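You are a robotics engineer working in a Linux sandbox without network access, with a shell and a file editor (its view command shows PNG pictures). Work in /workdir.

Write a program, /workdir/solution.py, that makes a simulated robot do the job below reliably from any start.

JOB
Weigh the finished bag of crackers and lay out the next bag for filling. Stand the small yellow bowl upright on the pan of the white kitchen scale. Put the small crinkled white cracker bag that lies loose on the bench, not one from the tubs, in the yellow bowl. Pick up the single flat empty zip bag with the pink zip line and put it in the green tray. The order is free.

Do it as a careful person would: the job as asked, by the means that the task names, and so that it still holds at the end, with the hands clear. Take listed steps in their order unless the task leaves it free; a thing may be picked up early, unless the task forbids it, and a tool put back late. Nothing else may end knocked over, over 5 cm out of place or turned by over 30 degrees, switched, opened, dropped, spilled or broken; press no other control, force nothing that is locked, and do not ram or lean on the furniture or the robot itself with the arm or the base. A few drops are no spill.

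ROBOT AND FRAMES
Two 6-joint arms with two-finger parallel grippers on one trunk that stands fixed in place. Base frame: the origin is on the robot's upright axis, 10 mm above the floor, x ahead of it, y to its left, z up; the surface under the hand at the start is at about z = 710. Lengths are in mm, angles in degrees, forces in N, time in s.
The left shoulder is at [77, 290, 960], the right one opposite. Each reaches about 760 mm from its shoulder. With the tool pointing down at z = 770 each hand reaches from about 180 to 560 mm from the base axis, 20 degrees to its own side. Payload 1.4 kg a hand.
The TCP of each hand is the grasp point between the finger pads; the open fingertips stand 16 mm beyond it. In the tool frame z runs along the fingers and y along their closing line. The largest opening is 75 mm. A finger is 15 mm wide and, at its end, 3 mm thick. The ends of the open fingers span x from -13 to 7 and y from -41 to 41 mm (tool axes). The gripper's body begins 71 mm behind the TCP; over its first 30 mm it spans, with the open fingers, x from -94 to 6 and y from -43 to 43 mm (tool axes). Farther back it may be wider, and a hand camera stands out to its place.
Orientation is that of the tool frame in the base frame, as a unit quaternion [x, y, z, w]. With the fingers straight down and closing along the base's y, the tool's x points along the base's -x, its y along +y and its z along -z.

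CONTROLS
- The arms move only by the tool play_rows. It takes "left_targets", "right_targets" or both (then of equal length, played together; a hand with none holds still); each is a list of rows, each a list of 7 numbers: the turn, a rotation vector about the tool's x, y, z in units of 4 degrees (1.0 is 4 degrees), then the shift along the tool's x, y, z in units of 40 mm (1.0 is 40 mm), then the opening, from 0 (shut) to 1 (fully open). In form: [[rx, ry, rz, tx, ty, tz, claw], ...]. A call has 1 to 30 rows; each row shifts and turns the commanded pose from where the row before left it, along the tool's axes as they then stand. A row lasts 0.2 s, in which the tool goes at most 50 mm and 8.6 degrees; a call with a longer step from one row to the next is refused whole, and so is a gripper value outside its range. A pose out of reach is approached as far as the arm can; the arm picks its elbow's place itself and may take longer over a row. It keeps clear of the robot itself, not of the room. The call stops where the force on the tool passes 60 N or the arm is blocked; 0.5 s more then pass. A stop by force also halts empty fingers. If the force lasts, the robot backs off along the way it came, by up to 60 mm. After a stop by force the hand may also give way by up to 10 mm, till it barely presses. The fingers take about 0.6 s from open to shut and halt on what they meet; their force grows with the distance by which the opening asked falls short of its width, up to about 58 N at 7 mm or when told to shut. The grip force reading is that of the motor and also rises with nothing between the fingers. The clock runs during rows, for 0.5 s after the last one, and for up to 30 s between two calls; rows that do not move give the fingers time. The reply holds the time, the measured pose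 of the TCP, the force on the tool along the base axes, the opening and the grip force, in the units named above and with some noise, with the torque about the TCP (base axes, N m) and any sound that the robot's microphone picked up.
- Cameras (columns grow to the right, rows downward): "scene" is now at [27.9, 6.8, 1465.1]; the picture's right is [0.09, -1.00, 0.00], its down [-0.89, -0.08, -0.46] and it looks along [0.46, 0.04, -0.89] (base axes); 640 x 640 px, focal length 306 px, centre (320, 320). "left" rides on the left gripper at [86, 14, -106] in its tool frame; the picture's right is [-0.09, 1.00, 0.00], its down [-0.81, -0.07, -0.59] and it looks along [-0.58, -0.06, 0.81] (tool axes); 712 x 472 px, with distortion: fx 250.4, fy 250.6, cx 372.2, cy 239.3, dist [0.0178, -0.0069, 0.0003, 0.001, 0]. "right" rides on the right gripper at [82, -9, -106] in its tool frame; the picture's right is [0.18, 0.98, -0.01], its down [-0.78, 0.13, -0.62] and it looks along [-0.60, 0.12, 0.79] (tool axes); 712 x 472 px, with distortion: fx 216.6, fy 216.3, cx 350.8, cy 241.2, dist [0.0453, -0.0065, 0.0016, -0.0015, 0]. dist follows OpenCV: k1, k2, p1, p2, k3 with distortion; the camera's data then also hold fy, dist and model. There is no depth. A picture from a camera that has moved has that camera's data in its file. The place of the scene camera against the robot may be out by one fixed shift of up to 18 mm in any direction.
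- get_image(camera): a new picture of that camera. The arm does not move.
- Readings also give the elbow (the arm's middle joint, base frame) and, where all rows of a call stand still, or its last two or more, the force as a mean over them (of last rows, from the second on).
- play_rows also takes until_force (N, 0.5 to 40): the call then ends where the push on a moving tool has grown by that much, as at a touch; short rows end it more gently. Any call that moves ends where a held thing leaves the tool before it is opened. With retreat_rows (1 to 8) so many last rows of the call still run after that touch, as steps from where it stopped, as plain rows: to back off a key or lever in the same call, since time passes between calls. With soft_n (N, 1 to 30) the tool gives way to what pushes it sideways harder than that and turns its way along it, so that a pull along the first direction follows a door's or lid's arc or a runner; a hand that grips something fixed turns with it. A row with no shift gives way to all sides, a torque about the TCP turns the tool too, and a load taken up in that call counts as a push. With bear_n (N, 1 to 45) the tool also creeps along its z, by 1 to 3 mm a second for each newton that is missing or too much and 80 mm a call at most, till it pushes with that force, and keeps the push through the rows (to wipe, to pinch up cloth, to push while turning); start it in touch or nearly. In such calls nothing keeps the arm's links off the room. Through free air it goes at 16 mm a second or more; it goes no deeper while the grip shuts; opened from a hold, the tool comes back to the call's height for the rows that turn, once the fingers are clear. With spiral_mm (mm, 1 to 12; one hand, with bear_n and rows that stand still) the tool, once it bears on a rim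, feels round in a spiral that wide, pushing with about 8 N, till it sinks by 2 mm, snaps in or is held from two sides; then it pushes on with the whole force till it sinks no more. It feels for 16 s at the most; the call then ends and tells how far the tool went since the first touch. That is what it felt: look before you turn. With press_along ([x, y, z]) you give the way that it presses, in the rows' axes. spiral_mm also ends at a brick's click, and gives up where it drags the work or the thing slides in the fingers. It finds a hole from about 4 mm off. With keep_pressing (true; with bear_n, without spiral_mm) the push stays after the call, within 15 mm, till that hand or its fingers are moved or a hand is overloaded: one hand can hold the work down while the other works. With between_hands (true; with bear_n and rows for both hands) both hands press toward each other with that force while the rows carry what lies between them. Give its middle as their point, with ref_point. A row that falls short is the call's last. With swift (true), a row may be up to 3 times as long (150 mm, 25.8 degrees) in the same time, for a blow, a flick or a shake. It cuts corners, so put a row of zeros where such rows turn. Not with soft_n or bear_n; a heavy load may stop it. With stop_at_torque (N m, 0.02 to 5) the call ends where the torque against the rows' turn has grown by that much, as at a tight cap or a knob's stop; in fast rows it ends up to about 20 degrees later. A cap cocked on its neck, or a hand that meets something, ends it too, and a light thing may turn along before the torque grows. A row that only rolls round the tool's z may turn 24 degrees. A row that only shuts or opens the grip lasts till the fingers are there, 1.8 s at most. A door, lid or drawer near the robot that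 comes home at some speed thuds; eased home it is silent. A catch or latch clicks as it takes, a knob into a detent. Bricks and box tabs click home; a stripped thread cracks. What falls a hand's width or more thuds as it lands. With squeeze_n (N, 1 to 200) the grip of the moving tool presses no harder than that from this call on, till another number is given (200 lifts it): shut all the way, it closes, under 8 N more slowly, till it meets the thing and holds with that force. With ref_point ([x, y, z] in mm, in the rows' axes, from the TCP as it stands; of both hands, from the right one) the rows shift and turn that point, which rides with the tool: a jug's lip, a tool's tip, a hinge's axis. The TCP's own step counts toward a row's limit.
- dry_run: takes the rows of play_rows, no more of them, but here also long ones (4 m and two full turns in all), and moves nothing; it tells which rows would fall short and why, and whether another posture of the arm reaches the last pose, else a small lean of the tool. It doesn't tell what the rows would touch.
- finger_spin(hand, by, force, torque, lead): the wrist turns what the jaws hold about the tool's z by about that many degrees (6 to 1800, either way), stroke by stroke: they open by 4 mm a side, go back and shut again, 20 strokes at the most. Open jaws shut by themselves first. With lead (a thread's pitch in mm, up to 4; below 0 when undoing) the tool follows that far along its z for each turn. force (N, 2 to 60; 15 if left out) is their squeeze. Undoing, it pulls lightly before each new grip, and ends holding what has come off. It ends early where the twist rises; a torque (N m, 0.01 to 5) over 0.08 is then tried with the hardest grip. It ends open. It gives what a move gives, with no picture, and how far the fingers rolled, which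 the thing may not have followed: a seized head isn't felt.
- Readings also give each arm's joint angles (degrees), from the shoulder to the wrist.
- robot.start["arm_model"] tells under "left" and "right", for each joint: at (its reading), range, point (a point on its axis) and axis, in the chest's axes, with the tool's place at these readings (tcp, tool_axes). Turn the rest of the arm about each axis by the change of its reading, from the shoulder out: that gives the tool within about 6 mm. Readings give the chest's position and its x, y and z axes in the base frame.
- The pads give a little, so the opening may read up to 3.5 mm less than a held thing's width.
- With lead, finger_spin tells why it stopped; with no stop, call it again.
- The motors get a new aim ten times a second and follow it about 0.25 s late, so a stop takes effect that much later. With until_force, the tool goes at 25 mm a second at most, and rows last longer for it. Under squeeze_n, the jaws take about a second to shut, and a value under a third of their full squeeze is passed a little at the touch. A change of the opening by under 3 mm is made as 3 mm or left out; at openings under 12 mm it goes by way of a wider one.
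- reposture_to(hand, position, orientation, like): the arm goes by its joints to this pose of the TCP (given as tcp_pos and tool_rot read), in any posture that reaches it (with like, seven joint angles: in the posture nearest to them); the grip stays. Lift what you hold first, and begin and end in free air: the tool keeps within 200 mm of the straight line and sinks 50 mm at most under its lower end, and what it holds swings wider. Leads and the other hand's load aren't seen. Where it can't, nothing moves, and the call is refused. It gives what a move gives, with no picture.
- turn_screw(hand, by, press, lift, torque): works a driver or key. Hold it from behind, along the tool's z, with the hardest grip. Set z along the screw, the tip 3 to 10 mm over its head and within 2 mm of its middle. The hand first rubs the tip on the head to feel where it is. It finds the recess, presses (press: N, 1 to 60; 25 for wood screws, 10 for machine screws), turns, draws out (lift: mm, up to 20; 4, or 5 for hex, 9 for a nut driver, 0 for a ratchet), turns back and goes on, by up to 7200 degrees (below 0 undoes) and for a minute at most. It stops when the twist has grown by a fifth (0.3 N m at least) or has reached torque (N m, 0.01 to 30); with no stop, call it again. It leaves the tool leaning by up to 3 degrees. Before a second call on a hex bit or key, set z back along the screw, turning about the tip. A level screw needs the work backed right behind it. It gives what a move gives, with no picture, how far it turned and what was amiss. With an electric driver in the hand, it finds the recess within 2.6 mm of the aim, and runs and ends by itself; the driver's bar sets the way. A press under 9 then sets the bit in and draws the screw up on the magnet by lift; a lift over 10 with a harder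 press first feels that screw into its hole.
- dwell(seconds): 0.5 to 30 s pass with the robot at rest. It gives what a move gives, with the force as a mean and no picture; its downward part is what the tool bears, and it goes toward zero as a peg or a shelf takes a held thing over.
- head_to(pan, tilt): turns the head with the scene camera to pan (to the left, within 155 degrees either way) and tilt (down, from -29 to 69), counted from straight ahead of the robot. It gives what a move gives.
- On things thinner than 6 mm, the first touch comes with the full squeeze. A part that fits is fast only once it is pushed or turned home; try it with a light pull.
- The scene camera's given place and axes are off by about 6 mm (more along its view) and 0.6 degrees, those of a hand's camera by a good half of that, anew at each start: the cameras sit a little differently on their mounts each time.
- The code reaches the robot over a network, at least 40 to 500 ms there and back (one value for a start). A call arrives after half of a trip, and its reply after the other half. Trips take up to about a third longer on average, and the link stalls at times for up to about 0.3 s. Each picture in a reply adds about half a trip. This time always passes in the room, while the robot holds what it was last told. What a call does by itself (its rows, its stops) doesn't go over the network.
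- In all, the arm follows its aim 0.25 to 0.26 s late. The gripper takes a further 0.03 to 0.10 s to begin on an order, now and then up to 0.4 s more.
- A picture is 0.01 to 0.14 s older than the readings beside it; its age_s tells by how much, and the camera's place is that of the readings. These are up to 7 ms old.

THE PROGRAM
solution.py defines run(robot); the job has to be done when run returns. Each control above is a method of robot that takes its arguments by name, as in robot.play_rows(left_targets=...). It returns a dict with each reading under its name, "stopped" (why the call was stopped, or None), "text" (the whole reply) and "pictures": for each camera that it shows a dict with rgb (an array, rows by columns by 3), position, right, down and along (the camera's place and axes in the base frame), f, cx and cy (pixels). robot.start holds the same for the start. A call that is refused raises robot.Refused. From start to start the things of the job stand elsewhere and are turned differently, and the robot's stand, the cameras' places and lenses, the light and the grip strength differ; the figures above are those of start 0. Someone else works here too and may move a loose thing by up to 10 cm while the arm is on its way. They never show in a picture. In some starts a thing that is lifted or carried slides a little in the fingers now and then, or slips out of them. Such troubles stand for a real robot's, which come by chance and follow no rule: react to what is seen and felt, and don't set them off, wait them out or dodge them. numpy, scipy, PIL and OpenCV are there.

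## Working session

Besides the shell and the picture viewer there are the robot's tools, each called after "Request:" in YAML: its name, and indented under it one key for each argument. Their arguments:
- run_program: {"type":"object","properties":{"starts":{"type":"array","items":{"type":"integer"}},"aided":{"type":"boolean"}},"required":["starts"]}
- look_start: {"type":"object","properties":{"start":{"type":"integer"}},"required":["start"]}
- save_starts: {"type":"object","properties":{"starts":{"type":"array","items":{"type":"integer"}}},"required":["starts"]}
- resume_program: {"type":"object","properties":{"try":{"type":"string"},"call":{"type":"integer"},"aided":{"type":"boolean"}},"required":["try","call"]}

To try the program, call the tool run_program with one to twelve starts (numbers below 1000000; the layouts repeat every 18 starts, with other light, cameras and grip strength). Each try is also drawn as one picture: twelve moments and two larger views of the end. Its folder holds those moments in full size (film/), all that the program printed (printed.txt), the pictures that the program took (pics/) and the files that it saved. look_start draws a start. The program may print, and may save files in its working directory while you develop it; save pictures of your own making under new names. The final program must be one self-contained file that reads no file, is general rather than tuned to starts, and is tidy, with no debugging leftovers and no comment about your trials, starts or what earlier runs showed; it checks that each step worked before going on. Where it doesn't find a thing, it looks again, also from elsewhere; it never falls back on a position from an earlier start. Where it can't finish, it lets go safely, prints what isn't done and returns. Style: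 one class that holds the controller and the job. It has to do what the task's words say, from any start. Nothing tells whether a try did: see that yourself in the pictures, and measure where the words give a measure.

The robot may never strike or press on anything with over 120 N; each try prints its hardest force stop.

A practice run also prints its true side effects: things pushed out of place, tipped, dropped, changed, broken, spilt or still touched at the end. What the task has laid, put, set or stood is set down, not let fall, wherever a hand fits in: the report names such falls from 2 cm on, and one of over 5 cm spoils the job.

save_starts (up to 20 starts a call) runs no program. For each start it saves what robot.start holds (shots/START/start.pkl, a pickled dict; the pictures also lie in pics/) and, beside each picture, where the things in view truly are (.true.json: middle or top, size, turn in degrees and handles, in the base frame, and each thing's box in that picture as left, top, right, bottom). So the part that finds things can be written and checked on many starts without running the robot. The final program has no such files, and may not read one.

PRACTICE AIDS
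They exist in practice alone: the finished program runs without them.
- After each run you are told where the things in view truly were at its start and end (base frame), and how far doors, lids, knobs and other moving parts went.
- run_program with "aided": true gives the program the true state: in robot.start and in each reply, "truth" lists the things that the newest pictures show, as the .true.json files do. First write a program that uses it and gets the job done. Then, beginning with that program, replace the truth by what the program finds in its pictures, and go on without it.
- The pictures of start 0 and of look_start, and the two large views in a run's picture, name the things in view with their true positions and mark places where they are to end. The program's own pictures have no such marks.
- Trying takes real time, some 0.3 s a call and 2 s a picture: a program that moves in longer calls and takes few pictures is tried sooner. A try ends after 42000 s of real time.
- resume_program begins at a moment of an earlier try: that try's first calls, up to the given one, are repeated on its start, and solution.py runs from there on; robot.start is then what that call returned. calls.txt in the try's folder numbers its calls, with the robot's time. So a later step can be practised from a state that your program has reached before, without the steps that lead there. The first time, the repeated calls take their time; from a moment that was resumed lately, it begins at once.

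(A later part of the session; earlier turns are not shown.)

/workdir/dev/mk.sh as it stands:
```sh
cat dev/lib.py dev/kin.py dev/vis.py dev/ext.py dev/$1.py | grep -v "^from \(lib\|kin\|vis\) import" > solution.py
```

```bash
cd /workdir && cat mk.sh && wc -l src/*.py && cat src/a_head.py src/b_see.py
```

```text
#!/bin/sh
# sh mk.sh        -> debug build ; sh mk.sh final -> clean build ; sh mk.sh FILE -> debug + experiment
cd /workdir
if [ "$1" = final ]; then cat src/a_head.py src/b_see.py src/c_move.py src/d_job.py | grep -v '#DEV' > solution.py
else cat src/a_head.py src/b_see.py src/c_move.py src/d_job.py src/z_debug.py $1 > solution.py; fi
python3 -m py_compile solution.py
   76 src/a_head.py
  449 src/b_see.py
  230 src/c_move.py
  179 src/d_job.py
   57 src/z_debug.py
  991 total
"""Weigh the finished bag of crackers and lay out the next zip bag.

The cameras keep a small map: the bench height, the pose and size of each thing, and the
error with which each camera's place is read. Every move is planned in that map, and the
job is a loop that looks at what is still undone and does the next step.
"""
from itertools import product
from types import SimpleNamespace

import cv2
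import numpy as np
from scipy.ndimage import map_coordinates
from scipy.spatial.transform import Rotation

SIDES = {"left": 1, "right": -1}
UP = np.array([0.0, 0.0, 1.0])
PLATE = np.array([(42, 0, 895), (113, 405, 8)])  # middle and half size of the trunk's shoulder plate
FULL_GAP = 75.0
FINGERTIP = 16.0
# A finger's outline as its camera sees it: tool z, the x of its back, its thickness.
FINGER = np.array([(-50, -50, 20.3), (-36, -41, 14.6), (-18, -29.5, 6.5), (2, -16, 2.6), (12, -9, 0.7)])

# A thing is the solid between two level rounded rectangles (length along its x, length
# along its y, corner radius, height). The first is the outline by which it is found.
SHAPES = {
    "tub": ((266, 266, 133, 237), (200, 200, 100, 0)),
    "bowl": ((142, 142, 71, 46.5), (96, 96, 48, 0)),
    "tray": ((349, 249, 38, 44), (317, 217, 22, 0)),
    "scale": ((219, 169, 18, 16.5), (216, 166, 18, 4)),
    "cracker bag": ((92, 62, 1, 10), (50, 25, 5, 19)),
    "zip bag": ((92, 62, 1, 1), (90, 60, 1, 0)),
}
BAGS = ("cracker bag", "zip bag")
GOALS = {"cracker bag": "bowl", "bowl": "scale", "zip bag": "tray"}
FLOORS = {"bowl": 9.0, "scale": 18.0, "tray": 4.0}
PAN_OFFSET = 18.0

# The opening with which a thing is approached, and the one at which it is let go.
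TAKE_GAP = {"cracker bag": 75.0, "bowl": 32.0, "zip bag": 32.0}
DROP_GAP = {"cracker bag": 64.0, "bowl": 32.0, "zip bag": 62.0}
# The room that the hand must keep from a thing, and the room that it would like.
ROOM = {"trunk": (3, 25), "tub": (12, 45), "tray": (4, 22), "scale": (2, 8),
        "bowl": (-15, 10), "cracker bag": (-20, 3)}

# The part of the bench that is searched, as a grid seen from above.
CELL = 3.0
GRID = np.stack(np.mgrid[120:930:CELL, -660:560:CELL], axis=-1)
HOVER, CLOSE = 85.0, 28.0
CARRY = {"cracker bag": 58.0, "bowl": 20.0, "zip bag": 60.0}
CRACKER_GAP = 47.0
LEAST_SCORE = 0.27
BLOOM = 0.35  # pixels by which a bright thing's edge spreads


class Job:
    def __init__(self, robot):
        self.robot = robot
        self.reading = robot.start
        self.gap = {hand: FULL_GAP for hand in SIDES}
        self.mount = {hand: np.zeros(3) for hand in SIDES}
        self.load = None
        self.known = set()
        self.handled = set()
        self.last_view = {}
        self.slot = {"bench": np.arange(1)}
        for name in ("scene", *SIDES, *SHAPES):
            used = sum(map(len, self.slot.values()))
            self.slot[name] = used + np.arange(8 if name in SHAPES else 6)
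        self.state = np.zeros(sum(map(len, self.slot.values())))
        self.cov = np.eye(len(self.state))
        self.assume("bench", [715], [15])
        self.assume("scene", np.zeros(6), [10, 10, 10, 0.6, 0.6, 0.6])
        for name in SHAPES:
            size = self.slot[name][6:]
            self.cov[np.ix_(size, size)] = 1.5 ** 2 + 0.5 ** 2 * np.eye(2)

    # ---------------------------------------------------------------- geometry

    @staticmethod
    def turn(x=0.0, y=0.0, z=0.0):
        """The rotation matrix of a rotation vector given in degrees."""
        return cv2.Rodrigues(np.radians([x, y, z], dtype=float))[0]

    @staticmethod
    def degrees(rot):
        """The rotation vector of a rotation matrix, in degrees."""
        return np.degrees(Rotation.from_matrix(rot).as_rotvec())

    @staticmethod
    def beyond(ring, points):
        """How far points lie outside a rounded rectangle; negative within it."""
        length, width, radius = ring[:3]
        a = np.abs(points[..., 0]) - length / 2 + radius
        b = np.abs(points[..., 1]) - width / 2 + radius
        return np.hypot(a.clip(0), b.clip(0)) + np.maximum(a, b).clip(max=0) - radius

    @staticmethod
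    def contour(ring, count=80):
        """Evenly spaced points round a rounded rectangle, anticlockwise."""
        length, width, radius, height = ring
        angle = (np.arange(4)[:, None] + np.linspace(0.001, 0.999, 16)).ravel() * np.pi / 2
        out = np.c_[np.cos(angle), np.sin(angle)]
        path = out * radius + np.sign(out) * [length / 2 - radius, width / 2 - radius]
        path = np.r_[path, path[:1]]
        run = np.r_[0, np.linalg.norm(np.diff(path, axis=0), axis=1).cumsum()]
        at = np.linspace(0, run[-1], count, endpoint=False)
        return np.c_[np.interp(at, run, path[:, 0]), np.interp(at, run, path[:, 1]),
                     np.full(count, height)]

    # --------------------------------------------------------------------- map
    # A thing: x, y, height over the bench, two tilts, yaw, two sizes in percent.
    # A camera: the shift and the turn from its read place to its true one.

    def assume(self, name, values, spread):
        """Set the leading entries of a map item, forgetting what was known of them."""
        index = self.slot[name][:len(values)]
        self.state[index] = values
        self.cov[index, :] = self.cov[:, index] = 0
        self.cov[index, index] = np.square(spread)

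    def frame(self, name):
        """The middle of a thing's foot and its axes."""
        x, y, lift, tilt_x, tilt_y, yaw = self.state[self.slot[name][:6]]
        return np.array([x, y, self.state[0] + lift]), self.turn(tilt_x, tilt_y) @ self.turn(z=yaw)

    def placed(self, name, points):
        """Where points of a thing's shape are in the map."""
        foot, axes = self.frame(name)
        size = 1 + self.state[self.slot[name][6:]] / 100
        return foot + (points * [*size, size.mean()]) @ axes.T

    def outside(self, name, points):
        """How far points lie outside a thing's outline, seen from above."""
        foot, axes = self.frame(name)
        return self.beyond(SHAPES[name][0], (points[..., :2] - foot[:2]) @ axes[:2, :2])

    def read_pose(self, hand):
        return (np.array(self.reading[f"{hand}_tcp_pos"], float),
                Rotation.from_quat(self.reading[f"{hand}_tool_rot"]).as_matrix())

    def pose(self, hand):
        """The tool's pose in the map: its reading, corrected by what its camera saw."""
        pos, rot = self.read_pose(hand)
        error = self.state[self.slot[hand]]
        return pos + error[:3], self.turn(*error[3:]) @ rot

    @staticmethod
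    def gripper(gap):
        """The corners of the two wedge-shaped fingers and of their rail, in tool axes."""
        finger = np.array([(x, gap / 2 + y, z) for back, thick, z in ((-5, 3, 16), (-94, 34, -60))
                           for x in (7, back) for y in (0, thick)], float)
        rail = np.array([(x, y, z) for z in (-58, -112) for x in (-94, -5) for y in (-50, 50)], float)
        return finger, finger * [1, -1, 1], rail

    # ---------------------------------------------------------------- pictures

    def eye(self, view):
        """A picture's camera place and axes in the map."""
        error = self.state[self.slot[view.camera]]
        turn = self.turn(*error[3:])
        return view.pivot + error[:3] + turn @ (view.place - view.pivot), turn @ view.axes

    def project(self, view, points):
        """The pixels of map points; those beside or behind the camera land far outside."""
        place, axes = self.eye(view)
        local = (points - place) @ axes
        depth = np.maximum(local[..., 2], np.hypot(local[..., 0], local[..., 1]) / 8 + 1e-6)
        x, y = local[..., 0] / depth, local[..., 1] / depth
        k1, k2, p1, p2, k3 = view.dist
        r = np.minimum(x * x + y * y, view.widest)
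        gain = 1 + r * (k1 + r * (k2 + r * k3))
        bent = (x * gain + 2 * p1 * x * y + p2 * (r + 2 * x * x),
                y * gain + 2 * p2 * x * y + p1 * (r + 2 * y * y))
        return np.stack(bent, axis=-1) * view.focal + view.centre

    def shadow(self, view, points, margin=0):
        """The pixels that a convex solid covers."""
        mask = np.zeros(view.white.shape, np.uint8)
        hull = cv2.convexHull(self.project(view, points).round().astype(np.int32))
        cv2.fillConvexPoly(mask, hull, 1)
        cv2.polylines(mask, [hull], True, 1, 2 * margin + 1)
        return mask > 0

    def silhouette(self, view, name, margin=0):
        points = np.concatenate([self.contour(ring) for ring in SHAPES[name]])
        return self.shadow(view, self.placed(name, points), margin)

    def from_above(self, view, image, height):
        """An image laid on a level plane over the bench, on the search grid."""
        plane = np.dstack([GRID, np.full(GRID.shape[:2], self.state[0] + height)])
        pixels = self.project(view, plane).astype(np.float32)
        return cv2.remap(image.astype(np.float32), pixels, None, cv2.INTER_LINEAR)

    def picture(self, camera):
        """Take a picture, sort its colours and mark what the robot itself hides."""
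        shot = self.robot.get_image(camera=camera)["pictures"][camera]
        rgb = cv2.GaussianBlur(np.asarray(shot["rgb"], np.float32), (0, 0), 0.8)
        red, green, blue = np.moveaxis(rgb, 2, 0)
        pale, bright = rgb.min(2), rgb.max(2)
        yellow = np.minimum(red, 1.3 * green) - blue
        place = pivot = np.array(shot["position"], float)
        tool = None
        if camera in SIDES:
            pivot, tool = self.read_pose(camera)
            place = place - tool @ self.mount[camera]
        focal = np.array([shot["f"], shot.get("fy", shot["f"])], float)
        centre = np.array([shot["cx"], shot["cy"]]) - 0.5
        view = SimpleNamespace(
            camera=camera, place=place, pivot=pivot, tool=tool, focal=focal, centre=centre,
            axes=np.array([shot["right"], shot["down"], shot["along"]], float).T,
            dist=shot.get("dist", np.zeros(5)), widest=1.1 * np.sum((centre / focal) ** 2),
            white=(pale > 115) & (pale > 0.68 * bright),
            yellow=(yellow > 70) & (yellow > 0.4 * bright),
            green=(green > 1.1 * red) & (green > 0.9 * blue) & (bright < 170) | (bright < 50),
            pink=((red + blue) / 2 - green) / (bright + 1),
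            contrast={**dict.fromkeys(SHAPES, pale), "bowl": yellow, "tray": 4 * (green - 0.7 * red)},
            shade=np.log(rgb + 15))
        view.hidden = self.robot_shadow(view)
        return view

    def robot_shadow(self, view):
        """The pixels covered by the robot and by a bag that it holds."""
        cube = np.array(list(product((-1, 1), repeat=3)))
        solids = [PLATE[0] + cube * PLATE[1]] if view.camera == "scene" else []
        for hand in SIDES if view.camera == "scene" else [view.camera]:
            pos, rot = self.pose(hand)
            solids += [pos + part @ rot.T for part in self.gripper(self.reading[f"{hand}_finger_gap"])]
            if self.load and self.load.hand == hand and self.load.name in BAGS:
                solids.append(pos + ([0, 0, 14] + cube * [52, 46, 16]) @ rot.T)
            if view.camera == "scene":
                arm = [pos + rot @ [-44, 0, -110], pos + rot @ [-44, 0, -240],
                       self.reading[f"{hand}_elbow"], [80, 300 * SIDES[hand], 960]]
                solids += [np.r_[a + 38 * cube, b + 38 * cube] for a, b in zip(arm, arm[1:])]
                solids.append(pos + ([50, 0, -108] + cube * [55, 28, 18]) @ rot.T)
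        return np.any([self.shadow(view, solid, 5) for solid in solids], axis=0)

    def calibrate(self, hand, views):
        """Find how a hand's camera truly sits, from the outline of the open fingers."""
        z = np.arange(-45.0, 11, 4)[:, None] + [0, 0.5]
        back, thick = (np.interp(z, FINGER[:, 0], FINGER[:, k]) for k in (1, 2))
        half = self.reading[f"{hand}_finger_gap"] / 2
        lines = np.concatenate([np.stack(np.broadcast_arrays(x, side * y, z), axis=-1)
                                for side in (1, -1) for x, y in ((7.7, half + thick), (back, half))])
        offsets = np.mgrid[-11:12, -8:8.1:0.8, -12:13].reshape(3, -1).T
        score = np.zeros(len(offsets))
        for view in views:
            tangent = np.diff(self.project(view, view.pivot + lines @ view.tool.T), axis=1)[:, 0]
            normal = tangent[:, ::-1] * [-1, 1] / np.linalg.norm(tangent, axis=1)[:, None]
            pixels = self.project(view, view.pivot + (lines[:, 0] + offsets[:, None]) @ view.tool.T)
            one, other = (cv2.remap(view.shade, np.float32(pixels + side * normal), None, cv2.INTER_LINEAR)
                          for side in (-1.2, 1.2))
            score += np.sqrt(np.linalg.norm(one - other, axis=2)).mean(1)
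        self.mount[hand] += offsets[score.argmax()]

    # ---------------------------------------------------------- finding things

    def stencils(self, ring):
        """For each turn of an outline, its distance map on a patch of the grid."""
        cells = int(np.hypot(*ring[:2]) / 2 / CELL) + 6
        patch = np.stack(np.mgrid[-cells:cells + 1, -cells:cells + 1], axis=-1) * CELL
        step = 180 if ring[0] == ring[1] else 10 if ring[0] < 150 else 4
        for yaw in range(-90, 90, step):
            yield yaw, self.beyond(ring, patch @ self.turn(z=yaw)[:2, :2])

    @staticmethod
    def average(image, weights):
        """The weighted mean of an image round each of its cells."""
        kernel = (weights / max(np.abs(weights).sum(), 1e-6)).astype(np.float32)
        return cv2.filter2D(image, -1, kernel, borderType=cv2.BORDER_CONSTANT)

    def favour(self, name, xy, yaw):
        """How likely a place is for a thing, by where it was last seen."""
        if name not in self.known:
            return 0.75
        length, width = SHAPES[name][0][:2]
        twist = abs((yaw - self.state[self.slot[name][5]] + 90) % 180 - 90) * (length != width)
        away = np.hypot(np.linalg.norm(xy - self.frame(name)[0][:2], axis=-1), twist)
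        return np.interp(away, (0, 25, 55, 160, 250), (1, 0.95, 0.6, 0.55, 0.45))

    def best_place(self, scores, name=None):
        """The best cell of a set of score maps, one for each yaw."""
        scores = {yaw: score * self.favour(name, GRID, yaw) if name else score
                  for yaw, score in scores.items()}
        yaw = max(scores, key=lambda key: scores[key].max())
        cell = np.unravel_index(scores[yaw].argmax(), GRID.shape[:2])
        return SimpleNamespace(score=scores[yaw][cell], xy=GRID[cell], yaw=yaw)

    def match_colour(self, ring, inner, outer):
        """Score maps for an outline filled with a colour and surrounded by another."""
        band = 18 if ring[0] == ring[1] else 40
        return {yaw: self.average(inner, (depth < 0) & (depth > -band)).clip(0)
                * self.average(outer, (depth > 4) & (depth < 15)).clip(0)
                for yaw, depth in self.stencils(ring)}

    def evidence(self, view, colour, unseen, height, excused=False, ground=True):
        """From above: what speaks for a thing's inside, and what for its surroundings."""
        inner = np.where(unseen, 0, np.where(colour, 1, np.where(excused, 0, -1)))
        outer = np.where(unseen, 0.6, np.where(colour, -1, np.where(ground, 1, 0.3)))
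        return self.from_above(view, inner, height), self.from_above(view, outer - 0.6, height) + 0.6

    def match_outline(self, view, name, colour, unseen):
        """Score maps for a rim that shows as an edge round a field of about one colour."""
        ring = SHAPES[name][0]
        shade = cv2.GaussianBlur(self.from_above(view, view.shade, ring[3]), (0, 0), 0.8)
        seen = cv2.erode(self.from_above(view, ~unseen, ring[3]), np.ones((7, 7)))
        slope = np.gradient(shade, axis=0) + 1j * np.gradient(shade, axis=1)
        field = (slope ** 2).sum(2)
        field = (seen * field / (np.abs(field) + 0.05 ** 2)).astype(np.complex64)
        fill = self.from_above(view, np.where(colour | unseen, 0, -1), ring[3]) + 1
        scores = {}
        for yaw, depth in self.stencils(ring):
            normal = np.gradient(depth, CELL, axis=0) + 1j * np.gradient(depth, CELL, axis=1)
            rim = np.exp(-0.5 * ((depth + 1) / 3) ** 2) * normal ** 2
            rim /= np.abs(rim).sum()
            edge = sum(self.average(part(field).copy(), part(rim)) * np.abs(part(rim)).sum()
                       for part in (np.real, np.imag))
            scores[yaw] = edge / self.average(seen, np.abs(rim)).clip(0.5) * self.average(fill, depth < -40) ** 2
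        return scores

    def pink_line(self, view, spot, unseen):
        """How far the pinkest pixels of a bag stand out from the rest of it."""
        outline = self.contour((*SHAPES["zip bag"][0][:3], 5)) @ self.turn(z=spot.yaw).T
        white = cv2.morphologyEx(view.white.astype(np.uint8), cv2.MORPH_CLOSE, np.ones((7, 7)))
        pink = view.pink[self.shadow(view, outline + [*spot.xy, self.state[0]]) & (white > 0) & ~unseen]
        return np.percentile(pink, 97.5) - np.percentile(pink, 70) if len(pink) > 30 else 0.0

    def rest_height(self, name, xy):
        """How high over the bench a thing would lie at that place."""
        goal = GOALS.get(name)
        if goal in self.known and self.outside(goal, xy) < -20:
            return self.state[self.slot[goal][2]] + FLOORS[goal]
        return 0.0

    def settle(self, view, name, spot, height):
        """The place and lift of a thing that was found on the plane at that height."""
        place = self.eye(view)[0] - self.state[0] * UP

        def sighted(lift):
            along = (place[2] - lift - SHAPES[name][0][3]) / (place[2] - height)
            return place[:2] + (spot.xy - place[:2]) * along

        lift, goal = 0.0, GOALS.get(name)
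        if self.load and self.load.name == name:
            lift = self.state[self.slot[name][2]]
        elif goal:
            lift = self.rest_height(name, sighted(self.state[self.slot[goal][2]] + FLOORS[goal]))
        return sighted(lift), lift

    def note(self, view, name, spot, height):
        """Enter a thing that was found on the plane at that height."""
        xy, lift = self.settle(view, name, spot, height)
        slot = self.slot[name]
        yaw = self.state[slot[5]] + (spot.yaw - self.state[slot[5]] + 90) % 180 - 90
        self.state[slot[[0, 1, 5]]] = *xy, yaw
        loose = name in BAGS and name in self.handled
        if name not in self.known or loose or abs(lift - self.state[slot[2]]) > 3:
            self.assume(name, [*xy, lift, 0, 0, yaw], [30, 30, 0.6, 0.3, 0.3, 20])
            view.before[slot] = self.state[slot]
        self.known.add(name)

    def spot_things(self, view):
        """Find the large things roughly; returns their names."""
        found, unseen = [], view.hidden
        for name, colour in (("bowl", view.yellow), ("tub", ~view.green),
                             ("scale", view.white), ("tray", view.green | view.white)):
            ring = SHAPES[name][0]
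            height = ring[3] + self.state[self.slot[name][2]]
            scores = None
            if name in ("bowl", "scale"):
                scores = self.match_colour(ring, *self.evidence(view, colour, unseen, height))
            elif view.camera == "scene" or name not in self.known:
                scores = self.match_outline(view, name, colour, unseen)
            spot = scores and self.best_place(scores, name)
            if spot and spot.score > LEAST_SCORE:
                self.note(view, name, spot, height)
                found.append(name)
            if name in self.known and name in ("bowl", "tub"):
                unseen = unseen | self.silhouette(view, name, 3)
            view.__dict__.setdefault("spots", {})[name] = spot #DEV
        return found

    def spot_bags(self, view):
        """Find the two loose bags roughly, telling them apart by the pink zip line."""
        cover = {name: self.silhouette(view, name, 3) & (name in self.known)
                 for name in SHAPES if name not in BAGS}
        unseen = view.hidden | (cover["tub"] | cover["scale"]) & ~cover["bowl"]
        holders = cover["bowl"] | cover["tray"]
        inner, outer = self.evidence(view, view.white, unseen, 5, holders, holders | view.green)
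        ring, spots = SHAPES["zip bag"][0], []
        while len(spots) < 4:
            spot = self.best_place(self.match_colour(ring, inner, outer))
            if spot.score < LEAST_SCORE / 2:
                break
            spot.pink = self.pink_line(view, spot, unseen)
            spots.append(spot)
            taken = self.beyond(ring, (GRID - spot.xy) @ self.turn(z=spot.yaw)[:2, :2]) < 4
            inner[taken] = inner[taken].clip(max=0)
            outer[taken] = outer[taken].clip(0.8)
        view.bags = spots #DEV

        def merit(name, spot):
            if spot is None:
                return LEAST_SCORE
            within = any(other in self.known and self.outside(other, spot.xy) < -45 for other in FLOORS)
            if (within and name not in self.handled) or (self.load and self.load.name == name):
                return 0.0
            levels = (0.012, 0.035) if view.camera == "scene" else (0.025, 0.055)
            look = np.interp(spot.pink, levels, (0.45, 2.0) if name == "zip bag" else (1.0, 0.2))
            return spot.score * look * self.favour(name, spot.xy, spot.yaw)

        pairs = [(a, b) for a, b in product([None, *spots], repeat=2) if a is None or a is not b]
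        best = max(pairs, key=lambda pair: sum(map(merit, BAGS, pair)))
        found = {name: spot for name, spot in zip(BAGS, best) if spot}
        for name, spot in found.items():
            self.note(view, name, spot, 5)
        return list(found)

    # --------------------------------------------------------- fitting the map

    def edges(self, view, name, blocked, span):
        """Points of a thing's outline, each with the nearby image edge and its normal."""
        rings = SHAPES[name] if name == "tub" else SHAPES[name][:1]
        loops = [self.contour(ring) for ring in rings]
        points = np.concatenate(loops)
        chord = np.concatenate([np.roll(loop, -1, 0) - np.roll(loop, 1, 0) for loop in loops])
        pixels = self.project(view, self.placed(name, points))
        tangent = self.project(view, self.placed(name, points + chord / 20)) - pixels
        normal = tangent[:, ::-1] * [-1, 1] / (np.linalg.norm(tangent, axis=1)[:, None] + 1e-9)
        steps = np.arange(-span - 2.5, span + 2.6, 0.5)
        probes = pixels[:, None] + normal[:, None] * steps[:, None]
        profile = map_coordinates(view.contrast[name], probes.T[::-1], order=1, mode="nearest").T
        drop, steps = profile[:, :-4] - profile[:, 4:], steps[2:-2]
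        peak = (drop * np.exp(-0.5 * (steps / span) ** 2))[:, 3:-3].argmax(1)[:, None] + np.arange(7)
        drop = np.take_along_axis(drop, peak, 1)
        weight = (drop - drop[:, 3:4] / 2).clip(0) + 1e-6
        edge = pixels + normal * (np.average(steps[peak], 1, weight)[:, None] - BLOOM)
        good = drop[:, 3] > 15
        checks = [(blocked, at + side * normal) for at in (pixels, edge) for side in (-2, 2)]
        if name != "tray":
            checks.append((self.silhouette(view, name), pixels + 2 * normal))
        for mask, at in checks:
            good &= map_coordinates(mask.view(np.uint8), at.T[::-1], order=0, cval=1) == 0
        return points[good], edge[good], normal[good]

    def misfit(self, view, name, points, edge, normal):
        return ((self.project(view, self.placed(name, points)) - edge) * normal).sum(1)

    def fit(self, view, names):
        """A Kalman update of the map from the outlines of the things in a picture.

        Each thing gets as much slack as it is seen to have moved by, so that one that was
        pushed does not drag the others or the camera along.
        """
        slack = np.zeros(len(self.state))
        for name in names:
            slack[self.slot[name][[0, 1, 5]]] = 30 ** 2
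        for span in (12, 9, 6, 5, 4, 3, 3, 3):
            trust = np.linalg.inv(self.cov + np.diag(slack))
            info, pull = trust.copy(), trust @ (view.before - self.state)
            cover = {name: self.silhouette(view, name, 1) for name in self.known}
            for name in names:
                fronts = {"bowl": (), "tub": ("scale",), "tray": ("tub",)}.get(name, SHAPES)
                blocked = np.any([view.hidden] + [cover[other] for other in fronts
                                                  if other != name and other in cover], axis=0)
                found = self.edges(view, name, blocked, span / 2 + 1 if view.camera == "scene" else span)
                if len(found[0]) < 8:
                    continue
                miss = self.misfit(view, name, *found)
                slopes = np.zeros((len(miss), len(self.state)))
                for index in np.r_[0, self.slot[view.camera], self.slot[name]]:
                    self.state[index] += 0.01
                    slopes[:, index] = (self.misfit(view, name, *found) - miss) / 0.01
                    self.state[index] -= 0.01
                rough = {"tub": 10.0, "tray": 3.0, "cracker bag": 0.7}.get(name, 0.3)
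                noise = 0.3 + rough * np.linalg.norm(slopes[:, self.slot[name][:3]], axis=1)
                weight = 0.2 / noise ** 2 / (1 + (miss / (noise * span / 2)) ** 2)
                info += slopes.T * weight @ slopes
                pull -= slopes.T * weight @ miss
            self.state += np.linalg.solve(info, pull)
            moved = slack * (trust @ (self.state - view.before))
            for name in names:
                x, y, yaw = self.slot[name][[0, 1, 5]]
                slack[[x, y, yaw]] = (moved[x] ** 2 + moved[y] ** 2 + moved[yaw] ** 2) / 3 + 0.1
        self.cov = np.linalg.inv(info)

    def drift(self, hand):
        """A hand's reading error changes with the arm's posture."""
        pos, rot = self.read_pose(hand)
        change = 1.0
        if hand in self.last_view:
            old_pos, old_rot = self.last_view[hand]
            change = np.linalg.norm(pos - old_pos) / 400 + np.linalg.norm(self.degrees(rot @ old_rot.T)) / 100
        self.last_view[hand] = pos, rot
        self.cov[self.slot[hand], self.slot[hand]] += np.clip(change, 0.02, 1) * np.repeat([6.0, 2.5], 3) ** 2

    def find_display(self, view):
        """Turn the scale's x toward the end with its display and button."""
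        strip = np.array(list(product(range(72, 96, 3), range(-64, 65, 4), [17])), float)
        shades = []
        for end in (1, -1):
            pixels = self.project(view, self.placed("scale", strip * [end, 1, 1])).T[::-1]
            free = map_coordinates((view.hidden | view.yellow).view(np.uint8), pixels, order=0, cval=1) == 0
            if free.mean() < 0.7:
                return
            shades.append(np.percentile(map_coordinates(view.contrast["scale"], pixels, order=1)[free], 15))
        if shades[1] < 0.93 * shades[0]:
            self.state[self.slot["scale"][5]] += 180

    def look(self, camera):
        """Take a picture and bring the map up to date; view.seen names what it shows."""
        if camera in SIDES:
            self.drift(camera)
        if self.load and self.load.name == "bowl":
            foot, axes = self.held_frame()
            tilts = np.degrees(np.arcsin([-axes[1, 2], axes[0, 2]]))
            self.assume("bowl", [*(foot - self.state[0] * UP), *tilts], [15, 15, 15, 10, 10])
        view = self.picture(camera)
        view.before = self.state.copy()
        view.seen = self.spot_things(view) + self.spot_bags(view)
        self.fit(view, [name for name in view.seen
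                        if name not in BAGS or self.state[self.slot[name][2]] < 3])
        if "scale" in view.seen and "bowl" not in self.handled:
            self.find_display(view)
        return view
```

```bash
cd /workdir && cat src/c_move.py
```

```text
    # ------------------------------------------------------------------ moving

    def tool(self, yaw, pitch=0.0, roll=0.0):
        """Fingers down, turned by yaw, leaning sideways by roll and pointing ahead by pitch."""
        return self.turn(z=yaw) @ self.turn(y=180) @ self.turn(x=roll) @ self.turn(y=-pitch)

    def rows(self, hand, poses, step):
        """The rows that take a hand from where it is through these poses of the map."""
        pos, rot = self.read_pose(hand)
        error = self.state[self.slot[hand]]
        rows = []
        for goal_pos, goal_rot in poses:
            shift = goal_pos - error[:3] - pos
            twist = self.degrees(rot.T @ self.turn(*error[3:]).T @ goal_rot)
            count = 1 + int(max(np.linalg.norm(shift), 5 * np.linalg.norm(twist)) / step)
            for _ in range(count):
                row = [*twist / count / 4, *shift @ rot / count / 40, self.gap[hand] / FULL_GAP]
                rows.append([float(value) for value in row])
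                rot = rot @ self.turn(*twist / count)
            pos = pos + shift
        return rows

    def play(self, hand, rows, **options):
        for first in range(0, len(rows), 30):
            self.reading = self.robot.play_rows(**{f"{hand}_targets": rows[first:first + 30]}, **options)
            if self.reading["stopped"]:
                raise RuntimeError(f"the {hand} hand stopped: {self.reading['stopped']}")

    def move(self, hand, pos, rot, step=30.0, within=8.0):
        """Go straight to a pose, and make up for the soft joints' lag till it is that near."""
        for _ in range(5):
            self.play(hand, self.rows(hand, [(pos, rot)], step))
            here, axes = self.pose(hand)
            if max(np.linalg.norm(pos - here), 2 * np.linalg.norm(self.degrees(rot @ axes.T))) < within:
                return
        if np.linalg.norm(pos - here) > within + 12:
            raise RuntimeError(f"the {hand} hand does not get to its pose")

    def nudge(self, hand, shift, step=5.0):
        """Shift the commanded pose once; returns how far the tool followed."""
        pos, rot = self.pose(hand)
        self.play(hand, self.rows(hand, [(pos + shift, rot)], step))
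        return self.pose(hand)[0] - pos

    def rise(self, hand, height, step=15.0):
        """Go straight up, if need be, to that height over the bench."""
        pos, rot = self.pose(hand)
        if pos[2] < self.state[0] + height - 8:
            self.move(hand, np.r_[pos[:2], self.state[0] + height], rot, step)

    def fingers(self, hand, gap, stages=1, **options):
        gaps = [*np.linspace(self.gap[hand], gap, stages + 1)[1:], gap]
        self.gap[hand] = gap
        self.play(hand, [[0, 0, 0, 0, 0, 0, float(g) / FULL_GAP] for g in gaps], **options)

    def between(self, start, end, count):
        """Evenly spaced poses on the straight way from one pose to another."""
        twist = self.degrees(end[1] @ start[1].T)
        return [(start[0] + part * (end[0] - start[0]), self.turn(*part * twist) @ start[1])
                for part in np.arange(1, count + 1) / count]

    def route(self, hand, pos, rot, then=()):
        """The poses by which a hand gets to a pose, round the tub and the trunk, or None."""
        start, end = self.pose(hand), (pos, rot)
        middle, half = self.between(start, end, 2)[0]
        for ahead, higher in ((0, 0), (-40, 0), (50, 0), (-80, 0), (100, 20), (-120, 20), (0, 70)):
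            via = (middle + [ahead, 0, higher], half)
            way = [start] + self.between(start, via, 8) + self.between(via, end, 8)
            rooms = self.room(hand, *map(np.array, zip(*way)), self.gap[hand])
            poses = [via, end] if ahead or higher else [end]
            if all(rooms[name].min() >= min(ROOM[name][0] + 15, rooms[name][0] - 3, rooms[name][-1] - 3)
                   for name in {"tub", "trunk"} & set(rooms)) and self.reaches(hand, [*poses, *then]):
                return poses
        return None

    def travel(self, hand, pos, rot, within=8.0):
        poses = self.route(hand, pos, rot)
        if not poses:
            raise RuntimeError(f"the {hand} hand has no clear way")
        for pose in poses:
            self.move(hand, *pose, within=within)

    def park(self, hand):
        """Take a hand up and out to its side, clear of the work and of the head's view."""
        rest = np.array([270.0, 460.0 * SIDES[hand], 1000.0])
        if np.linalg.norm(self.pose(hand)[0] - rest) > 60:
            self.rise(hand, 105)
            self.travel(hand, rest, self.tool(0), within=40)

    # ---------------------------------------------------------------- planning

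    def wrist(self, hand, pos, rot):
        """For tool poses: the wrist motor's place and way, the arm's stretch and the hand's twist."""
        centre = pos + rot @ [-44, 0, -166]
        out = (centre - [60, 300 * SIDES[hand], 0]) * [1, 1, 0]
        out /= np.linalg.norm(out, axis=1)[:, None]
        side = np.cross(UP, out)
        motor = np.cross(rot[:, :, 2], side)
        motor /= np.linalg.norm(motor, axis=1)[:, None]
        shoulder = [60, 300 * SIDES[hand], 960] + 20 * out
        stretch = np.linalg.norm(centre + 74 * np.cross(motor, side) - shoulder, axis=1)
        twist = np.degrees(np.arccos(np.sum(-motor * rot[:, :, 0], axis=1).clip(-1, 1)))
        return centre, motor, stretch, twist

    def room(self, hand, pos, rot, gap):
        """For tool poses: the least distance from hand, wrist and camera to each thing."""
        part = np.linspace(0, 1, 12)[:, None, None]
        points = [(solid[:4] + part * (solid[4:] - solid[:4])).reshape(-1, 3) for solid in self.gripper(gap)]
        balls = np.array([(-44, 0, z, 36) for z in range(-120, -261, -20)] + [(85, 0, -108, 34)])
        local = np.concatenate(points + [balls[:, :3]])
        centre, motor = self.wrist(hand, pos, rot)[:2]
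        world = np.concatenate([pos[:, None] + local @ rot.transpose(0, 2, 1), (centre + 72 * motor)[:, None]], 1)
        radius = np.r_[np.zeros(len(local) - len(balls)), balls[:, 3], 36]
        plate = (np.abs(world - PLATE[0]) - PLATE[1]).clip(0)
        rooms = {"trunk": (np.linalg.norm(plate, axis=2) - radius).min(1)}
        for name in self.known & set(ROOM):
            foot, axes = self.frame(name)
            at = (world - foot) @ axes
            low, high = sorted(SHAPES[name], key=lambda ring: ring[3])
            level = ((at[..., 2] - low[3]) / (high[3] - low[3])).clip(0, 1)
            beside = (1 - level) * self.beyond(low, at) + level * self.beyond(high, at)
            if name in ("bowl", "tray"):
                beside = np.where(self.outside(name, pos)[:, None] < -20, -beside - 5, beside)
            over = at[..., 2] - high[3]
            apart = np.hypot(beside.clip(0), over.clip(0)) + np.maximum(beside, over).clip(max=0)
            rooms[name] = (apart - radius).min(1)
        return rooms

    def strain(self, hand, name, pos, rot, gap):
        """For tool poses at a thing: a cost for tight room and reach, infinite past their limits."""
        worst = np.zeros(len(pos))
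        for shift in (0, -HOVER * rot[:, :, 2], 75 * UP):
            stretch, twist = self.wrist(hand, pos + shift, rot)[2:]
            cost = (np.maximum(stretch - 465, 230 - stretch).clip(0) / 25) ** 2 + (twist / 75) ** 4
            cost[(stretch > 508) | (twist > 108)] = np.inf
            fit = np.isfinite(cost + worst)
            for other, room in self.room(hand, (pos + shift)[fit], rot[fit], gap).items():
                if other != name and (name, other) != ("bowl", "cracker bag"):
                    least, liked = ROOM[other]
                    cost[fit] += np.where(room < least, np.inf, 8 * ((liked - room).clip(0) / (liked - least)) ** 2)
            worst = np.maximum(worst, cost)
        return worst

    def grips(self, name):
        """The ways to hold a thing: a cost, and the tool's place and axes in the thing's frame."""
        if name == "cracker bag":
            for flip, skew, pitch, roll, along in product(
                    (0, 180), (0, -8, 8), (0, 12, 24, 34), (0, -9, 9), (0, -15, 15)):
                cost = abs(skew) / 4 + abs(roll) / 3 + abs(along) / 10 + ((pitch - 12) / 18) ** 2
                yield cost, [along, 0, FINGERTIP + 5 + abs(roll) / 2], self.tool(flip + skew, pitch, roll)
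        elif name == "bowl":
            for bearing, side, pitch in product(range(0, 360, 15), (1, -1), (0, 12, 24)):
                out = self.turn(z=bearing)[:, 0]
                cost = (pitch / 16) ** 2
                if "cracker bag" in self.known:
                    cost += max(8 - self.outside("cracker bag", self.placed("bowl", 42 * out)), 0) / 4
                yield cost, 63 * out + 40 * UP, self.tool(bearing - 90 * side, pitch, 30 * side)
        else:
            for along, across, yaw, pitch in product(
                    (0, -11, 11, -22, 22), (0, -10, 10, -19, 19), (90, 270, 70, 110, 250, 290), (5, 15, 25, 35)):
                cost = (along / 16) ** 2 + (across / 12) ** 2 + abs(yaw % 180 - 90) / 15 + ((pitch - 12) / 15) ** 2
                rot = self.tool(yaw, pitch)
                yield cost, [along, across, 1] - rot @ [5, 0, FINGERTIP], rot

    def pan(self):
        return self.placed("scale", np.array([-PAN_OFFSET, 0, FLOORS["scale"]]))

    def endings(self, name):
        """The ways that a thing may come to lie at its goal: costs, feet and axes."""
        if name == "bowl":
            feet, leans = [(0, self.pan())], [0]
        elif name == "cracker bag":
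            feet, leans = [(0, self.placed("bowl", FLOORS["bowl"] * UP))], [0, -12, 12]
        else:
            # The tray may overhang, but there is bench under the line from its middle to the bag.
            middle = self.placed("tray", (FLOORS["tray"] + 5) * UP)
            toward = (self.frame(name)[0] - middle) * [1, 1, 0]
            feet = [(way / 80, middle + way * toward / np.linalg.norm(toward)) for way in (0, 30, 60, 85)]
            feet, leans = [(cost, foot) for cost, foot in feet if self.outside("tray", foot) < -80], [0]
        ways = [(cost + abs(lean) / 8, foot + abs(lean) / 3 * UP, self.turn(z=yaw) @ self.turn(y=lean))
                for (cost, foot), lean, yaw in product(feet, leans, range(0, 360, 15))]
        return tuple(map(np.array, zip(*ways)))

    def puts(self, grip, rot, endings):
        """The tool poses that set a gripped thing down, with their costs, coming from rot."""
        cost, feet, axes = endings
        pos, rots = feet + axes @ grip.offset, axes @ grip.axes
        swing = np.linalg.norm(self.degrees(rots @ rot.T), axis=1)
        pos, rots, cost = (array[swing < 150] for array in (pos, rots, cost + (swing / 70) ** 2))
        return cost + self.strain(grip.hand, grip.name, pos, rots, DROP_GAP[grip.name]), pos, rots

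    def reaches(self, hand, poses):
        """Whether the robot itself says that the hand can go through these poses."""
        try:
            reply = self.robot.dry_run(**{f"{hand}_targets": self.rows(hand, poses, 120)})
        except self.robot.Refused:
            return False
        return "fall short" not in reply["text"]

    def plan(self, name, hands):
        """The best grip by which one of these hands can both take a thing and set it down."""
        costs, offsets, turns = map(np.array, zip(*self.grips(name)))
        foot, axes = self.frame(name)
        pos, rots, endings = foot + offsets @ axes.T, axes @ turns, self.endings(name)
        plans = []
        for hand in hands:
            swing = np.linalg.norm(self.degrees(rots @ self.pose(hand)[1].T), axis=1)
            cost = costs + self.strain(hand, name, pos, rots, TAKE_GAP[name]) + swing.clip(max=30) / 30
            for k in np.argsort(cost):
                if not cost[k] < min([plan.cost + 1.5 for plan in plans], default=np.inf):
                    break
                grip = SimpleNamespace(hand=hand, name=name, offset=offsets[k], axes=turns[k])
                grip.cost = cost[k] + self.puts(grip, rots[k], endings)[0].min()
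                if np.isfinite(grip.cost):
                    plans.append(grip)
        for grip in sorted(plans, key=lambda plan: plan.cost)[:25]:
            pos, rot = self.grip_pose(grip)
            if self.route(grip.hand, pos - HOVER * rot[:, 2], rot, then=[(pos, rot)]):
                return grip
        raise RuntimeError(f"no hand has a clear way to take the {name} to the {GOALS[name]}")

    def grip_pose(self, grip):
        foot, axes = self.frame(grip.name)
        return foot + axes @ grip.offset, axes @ grip.axes

    def held_frame(self):
        pos, rot = self.pose(self.load.hand)
        axes = rot @ self.load.axes.T
        return pos - axes @ self.load.offset, axes
```

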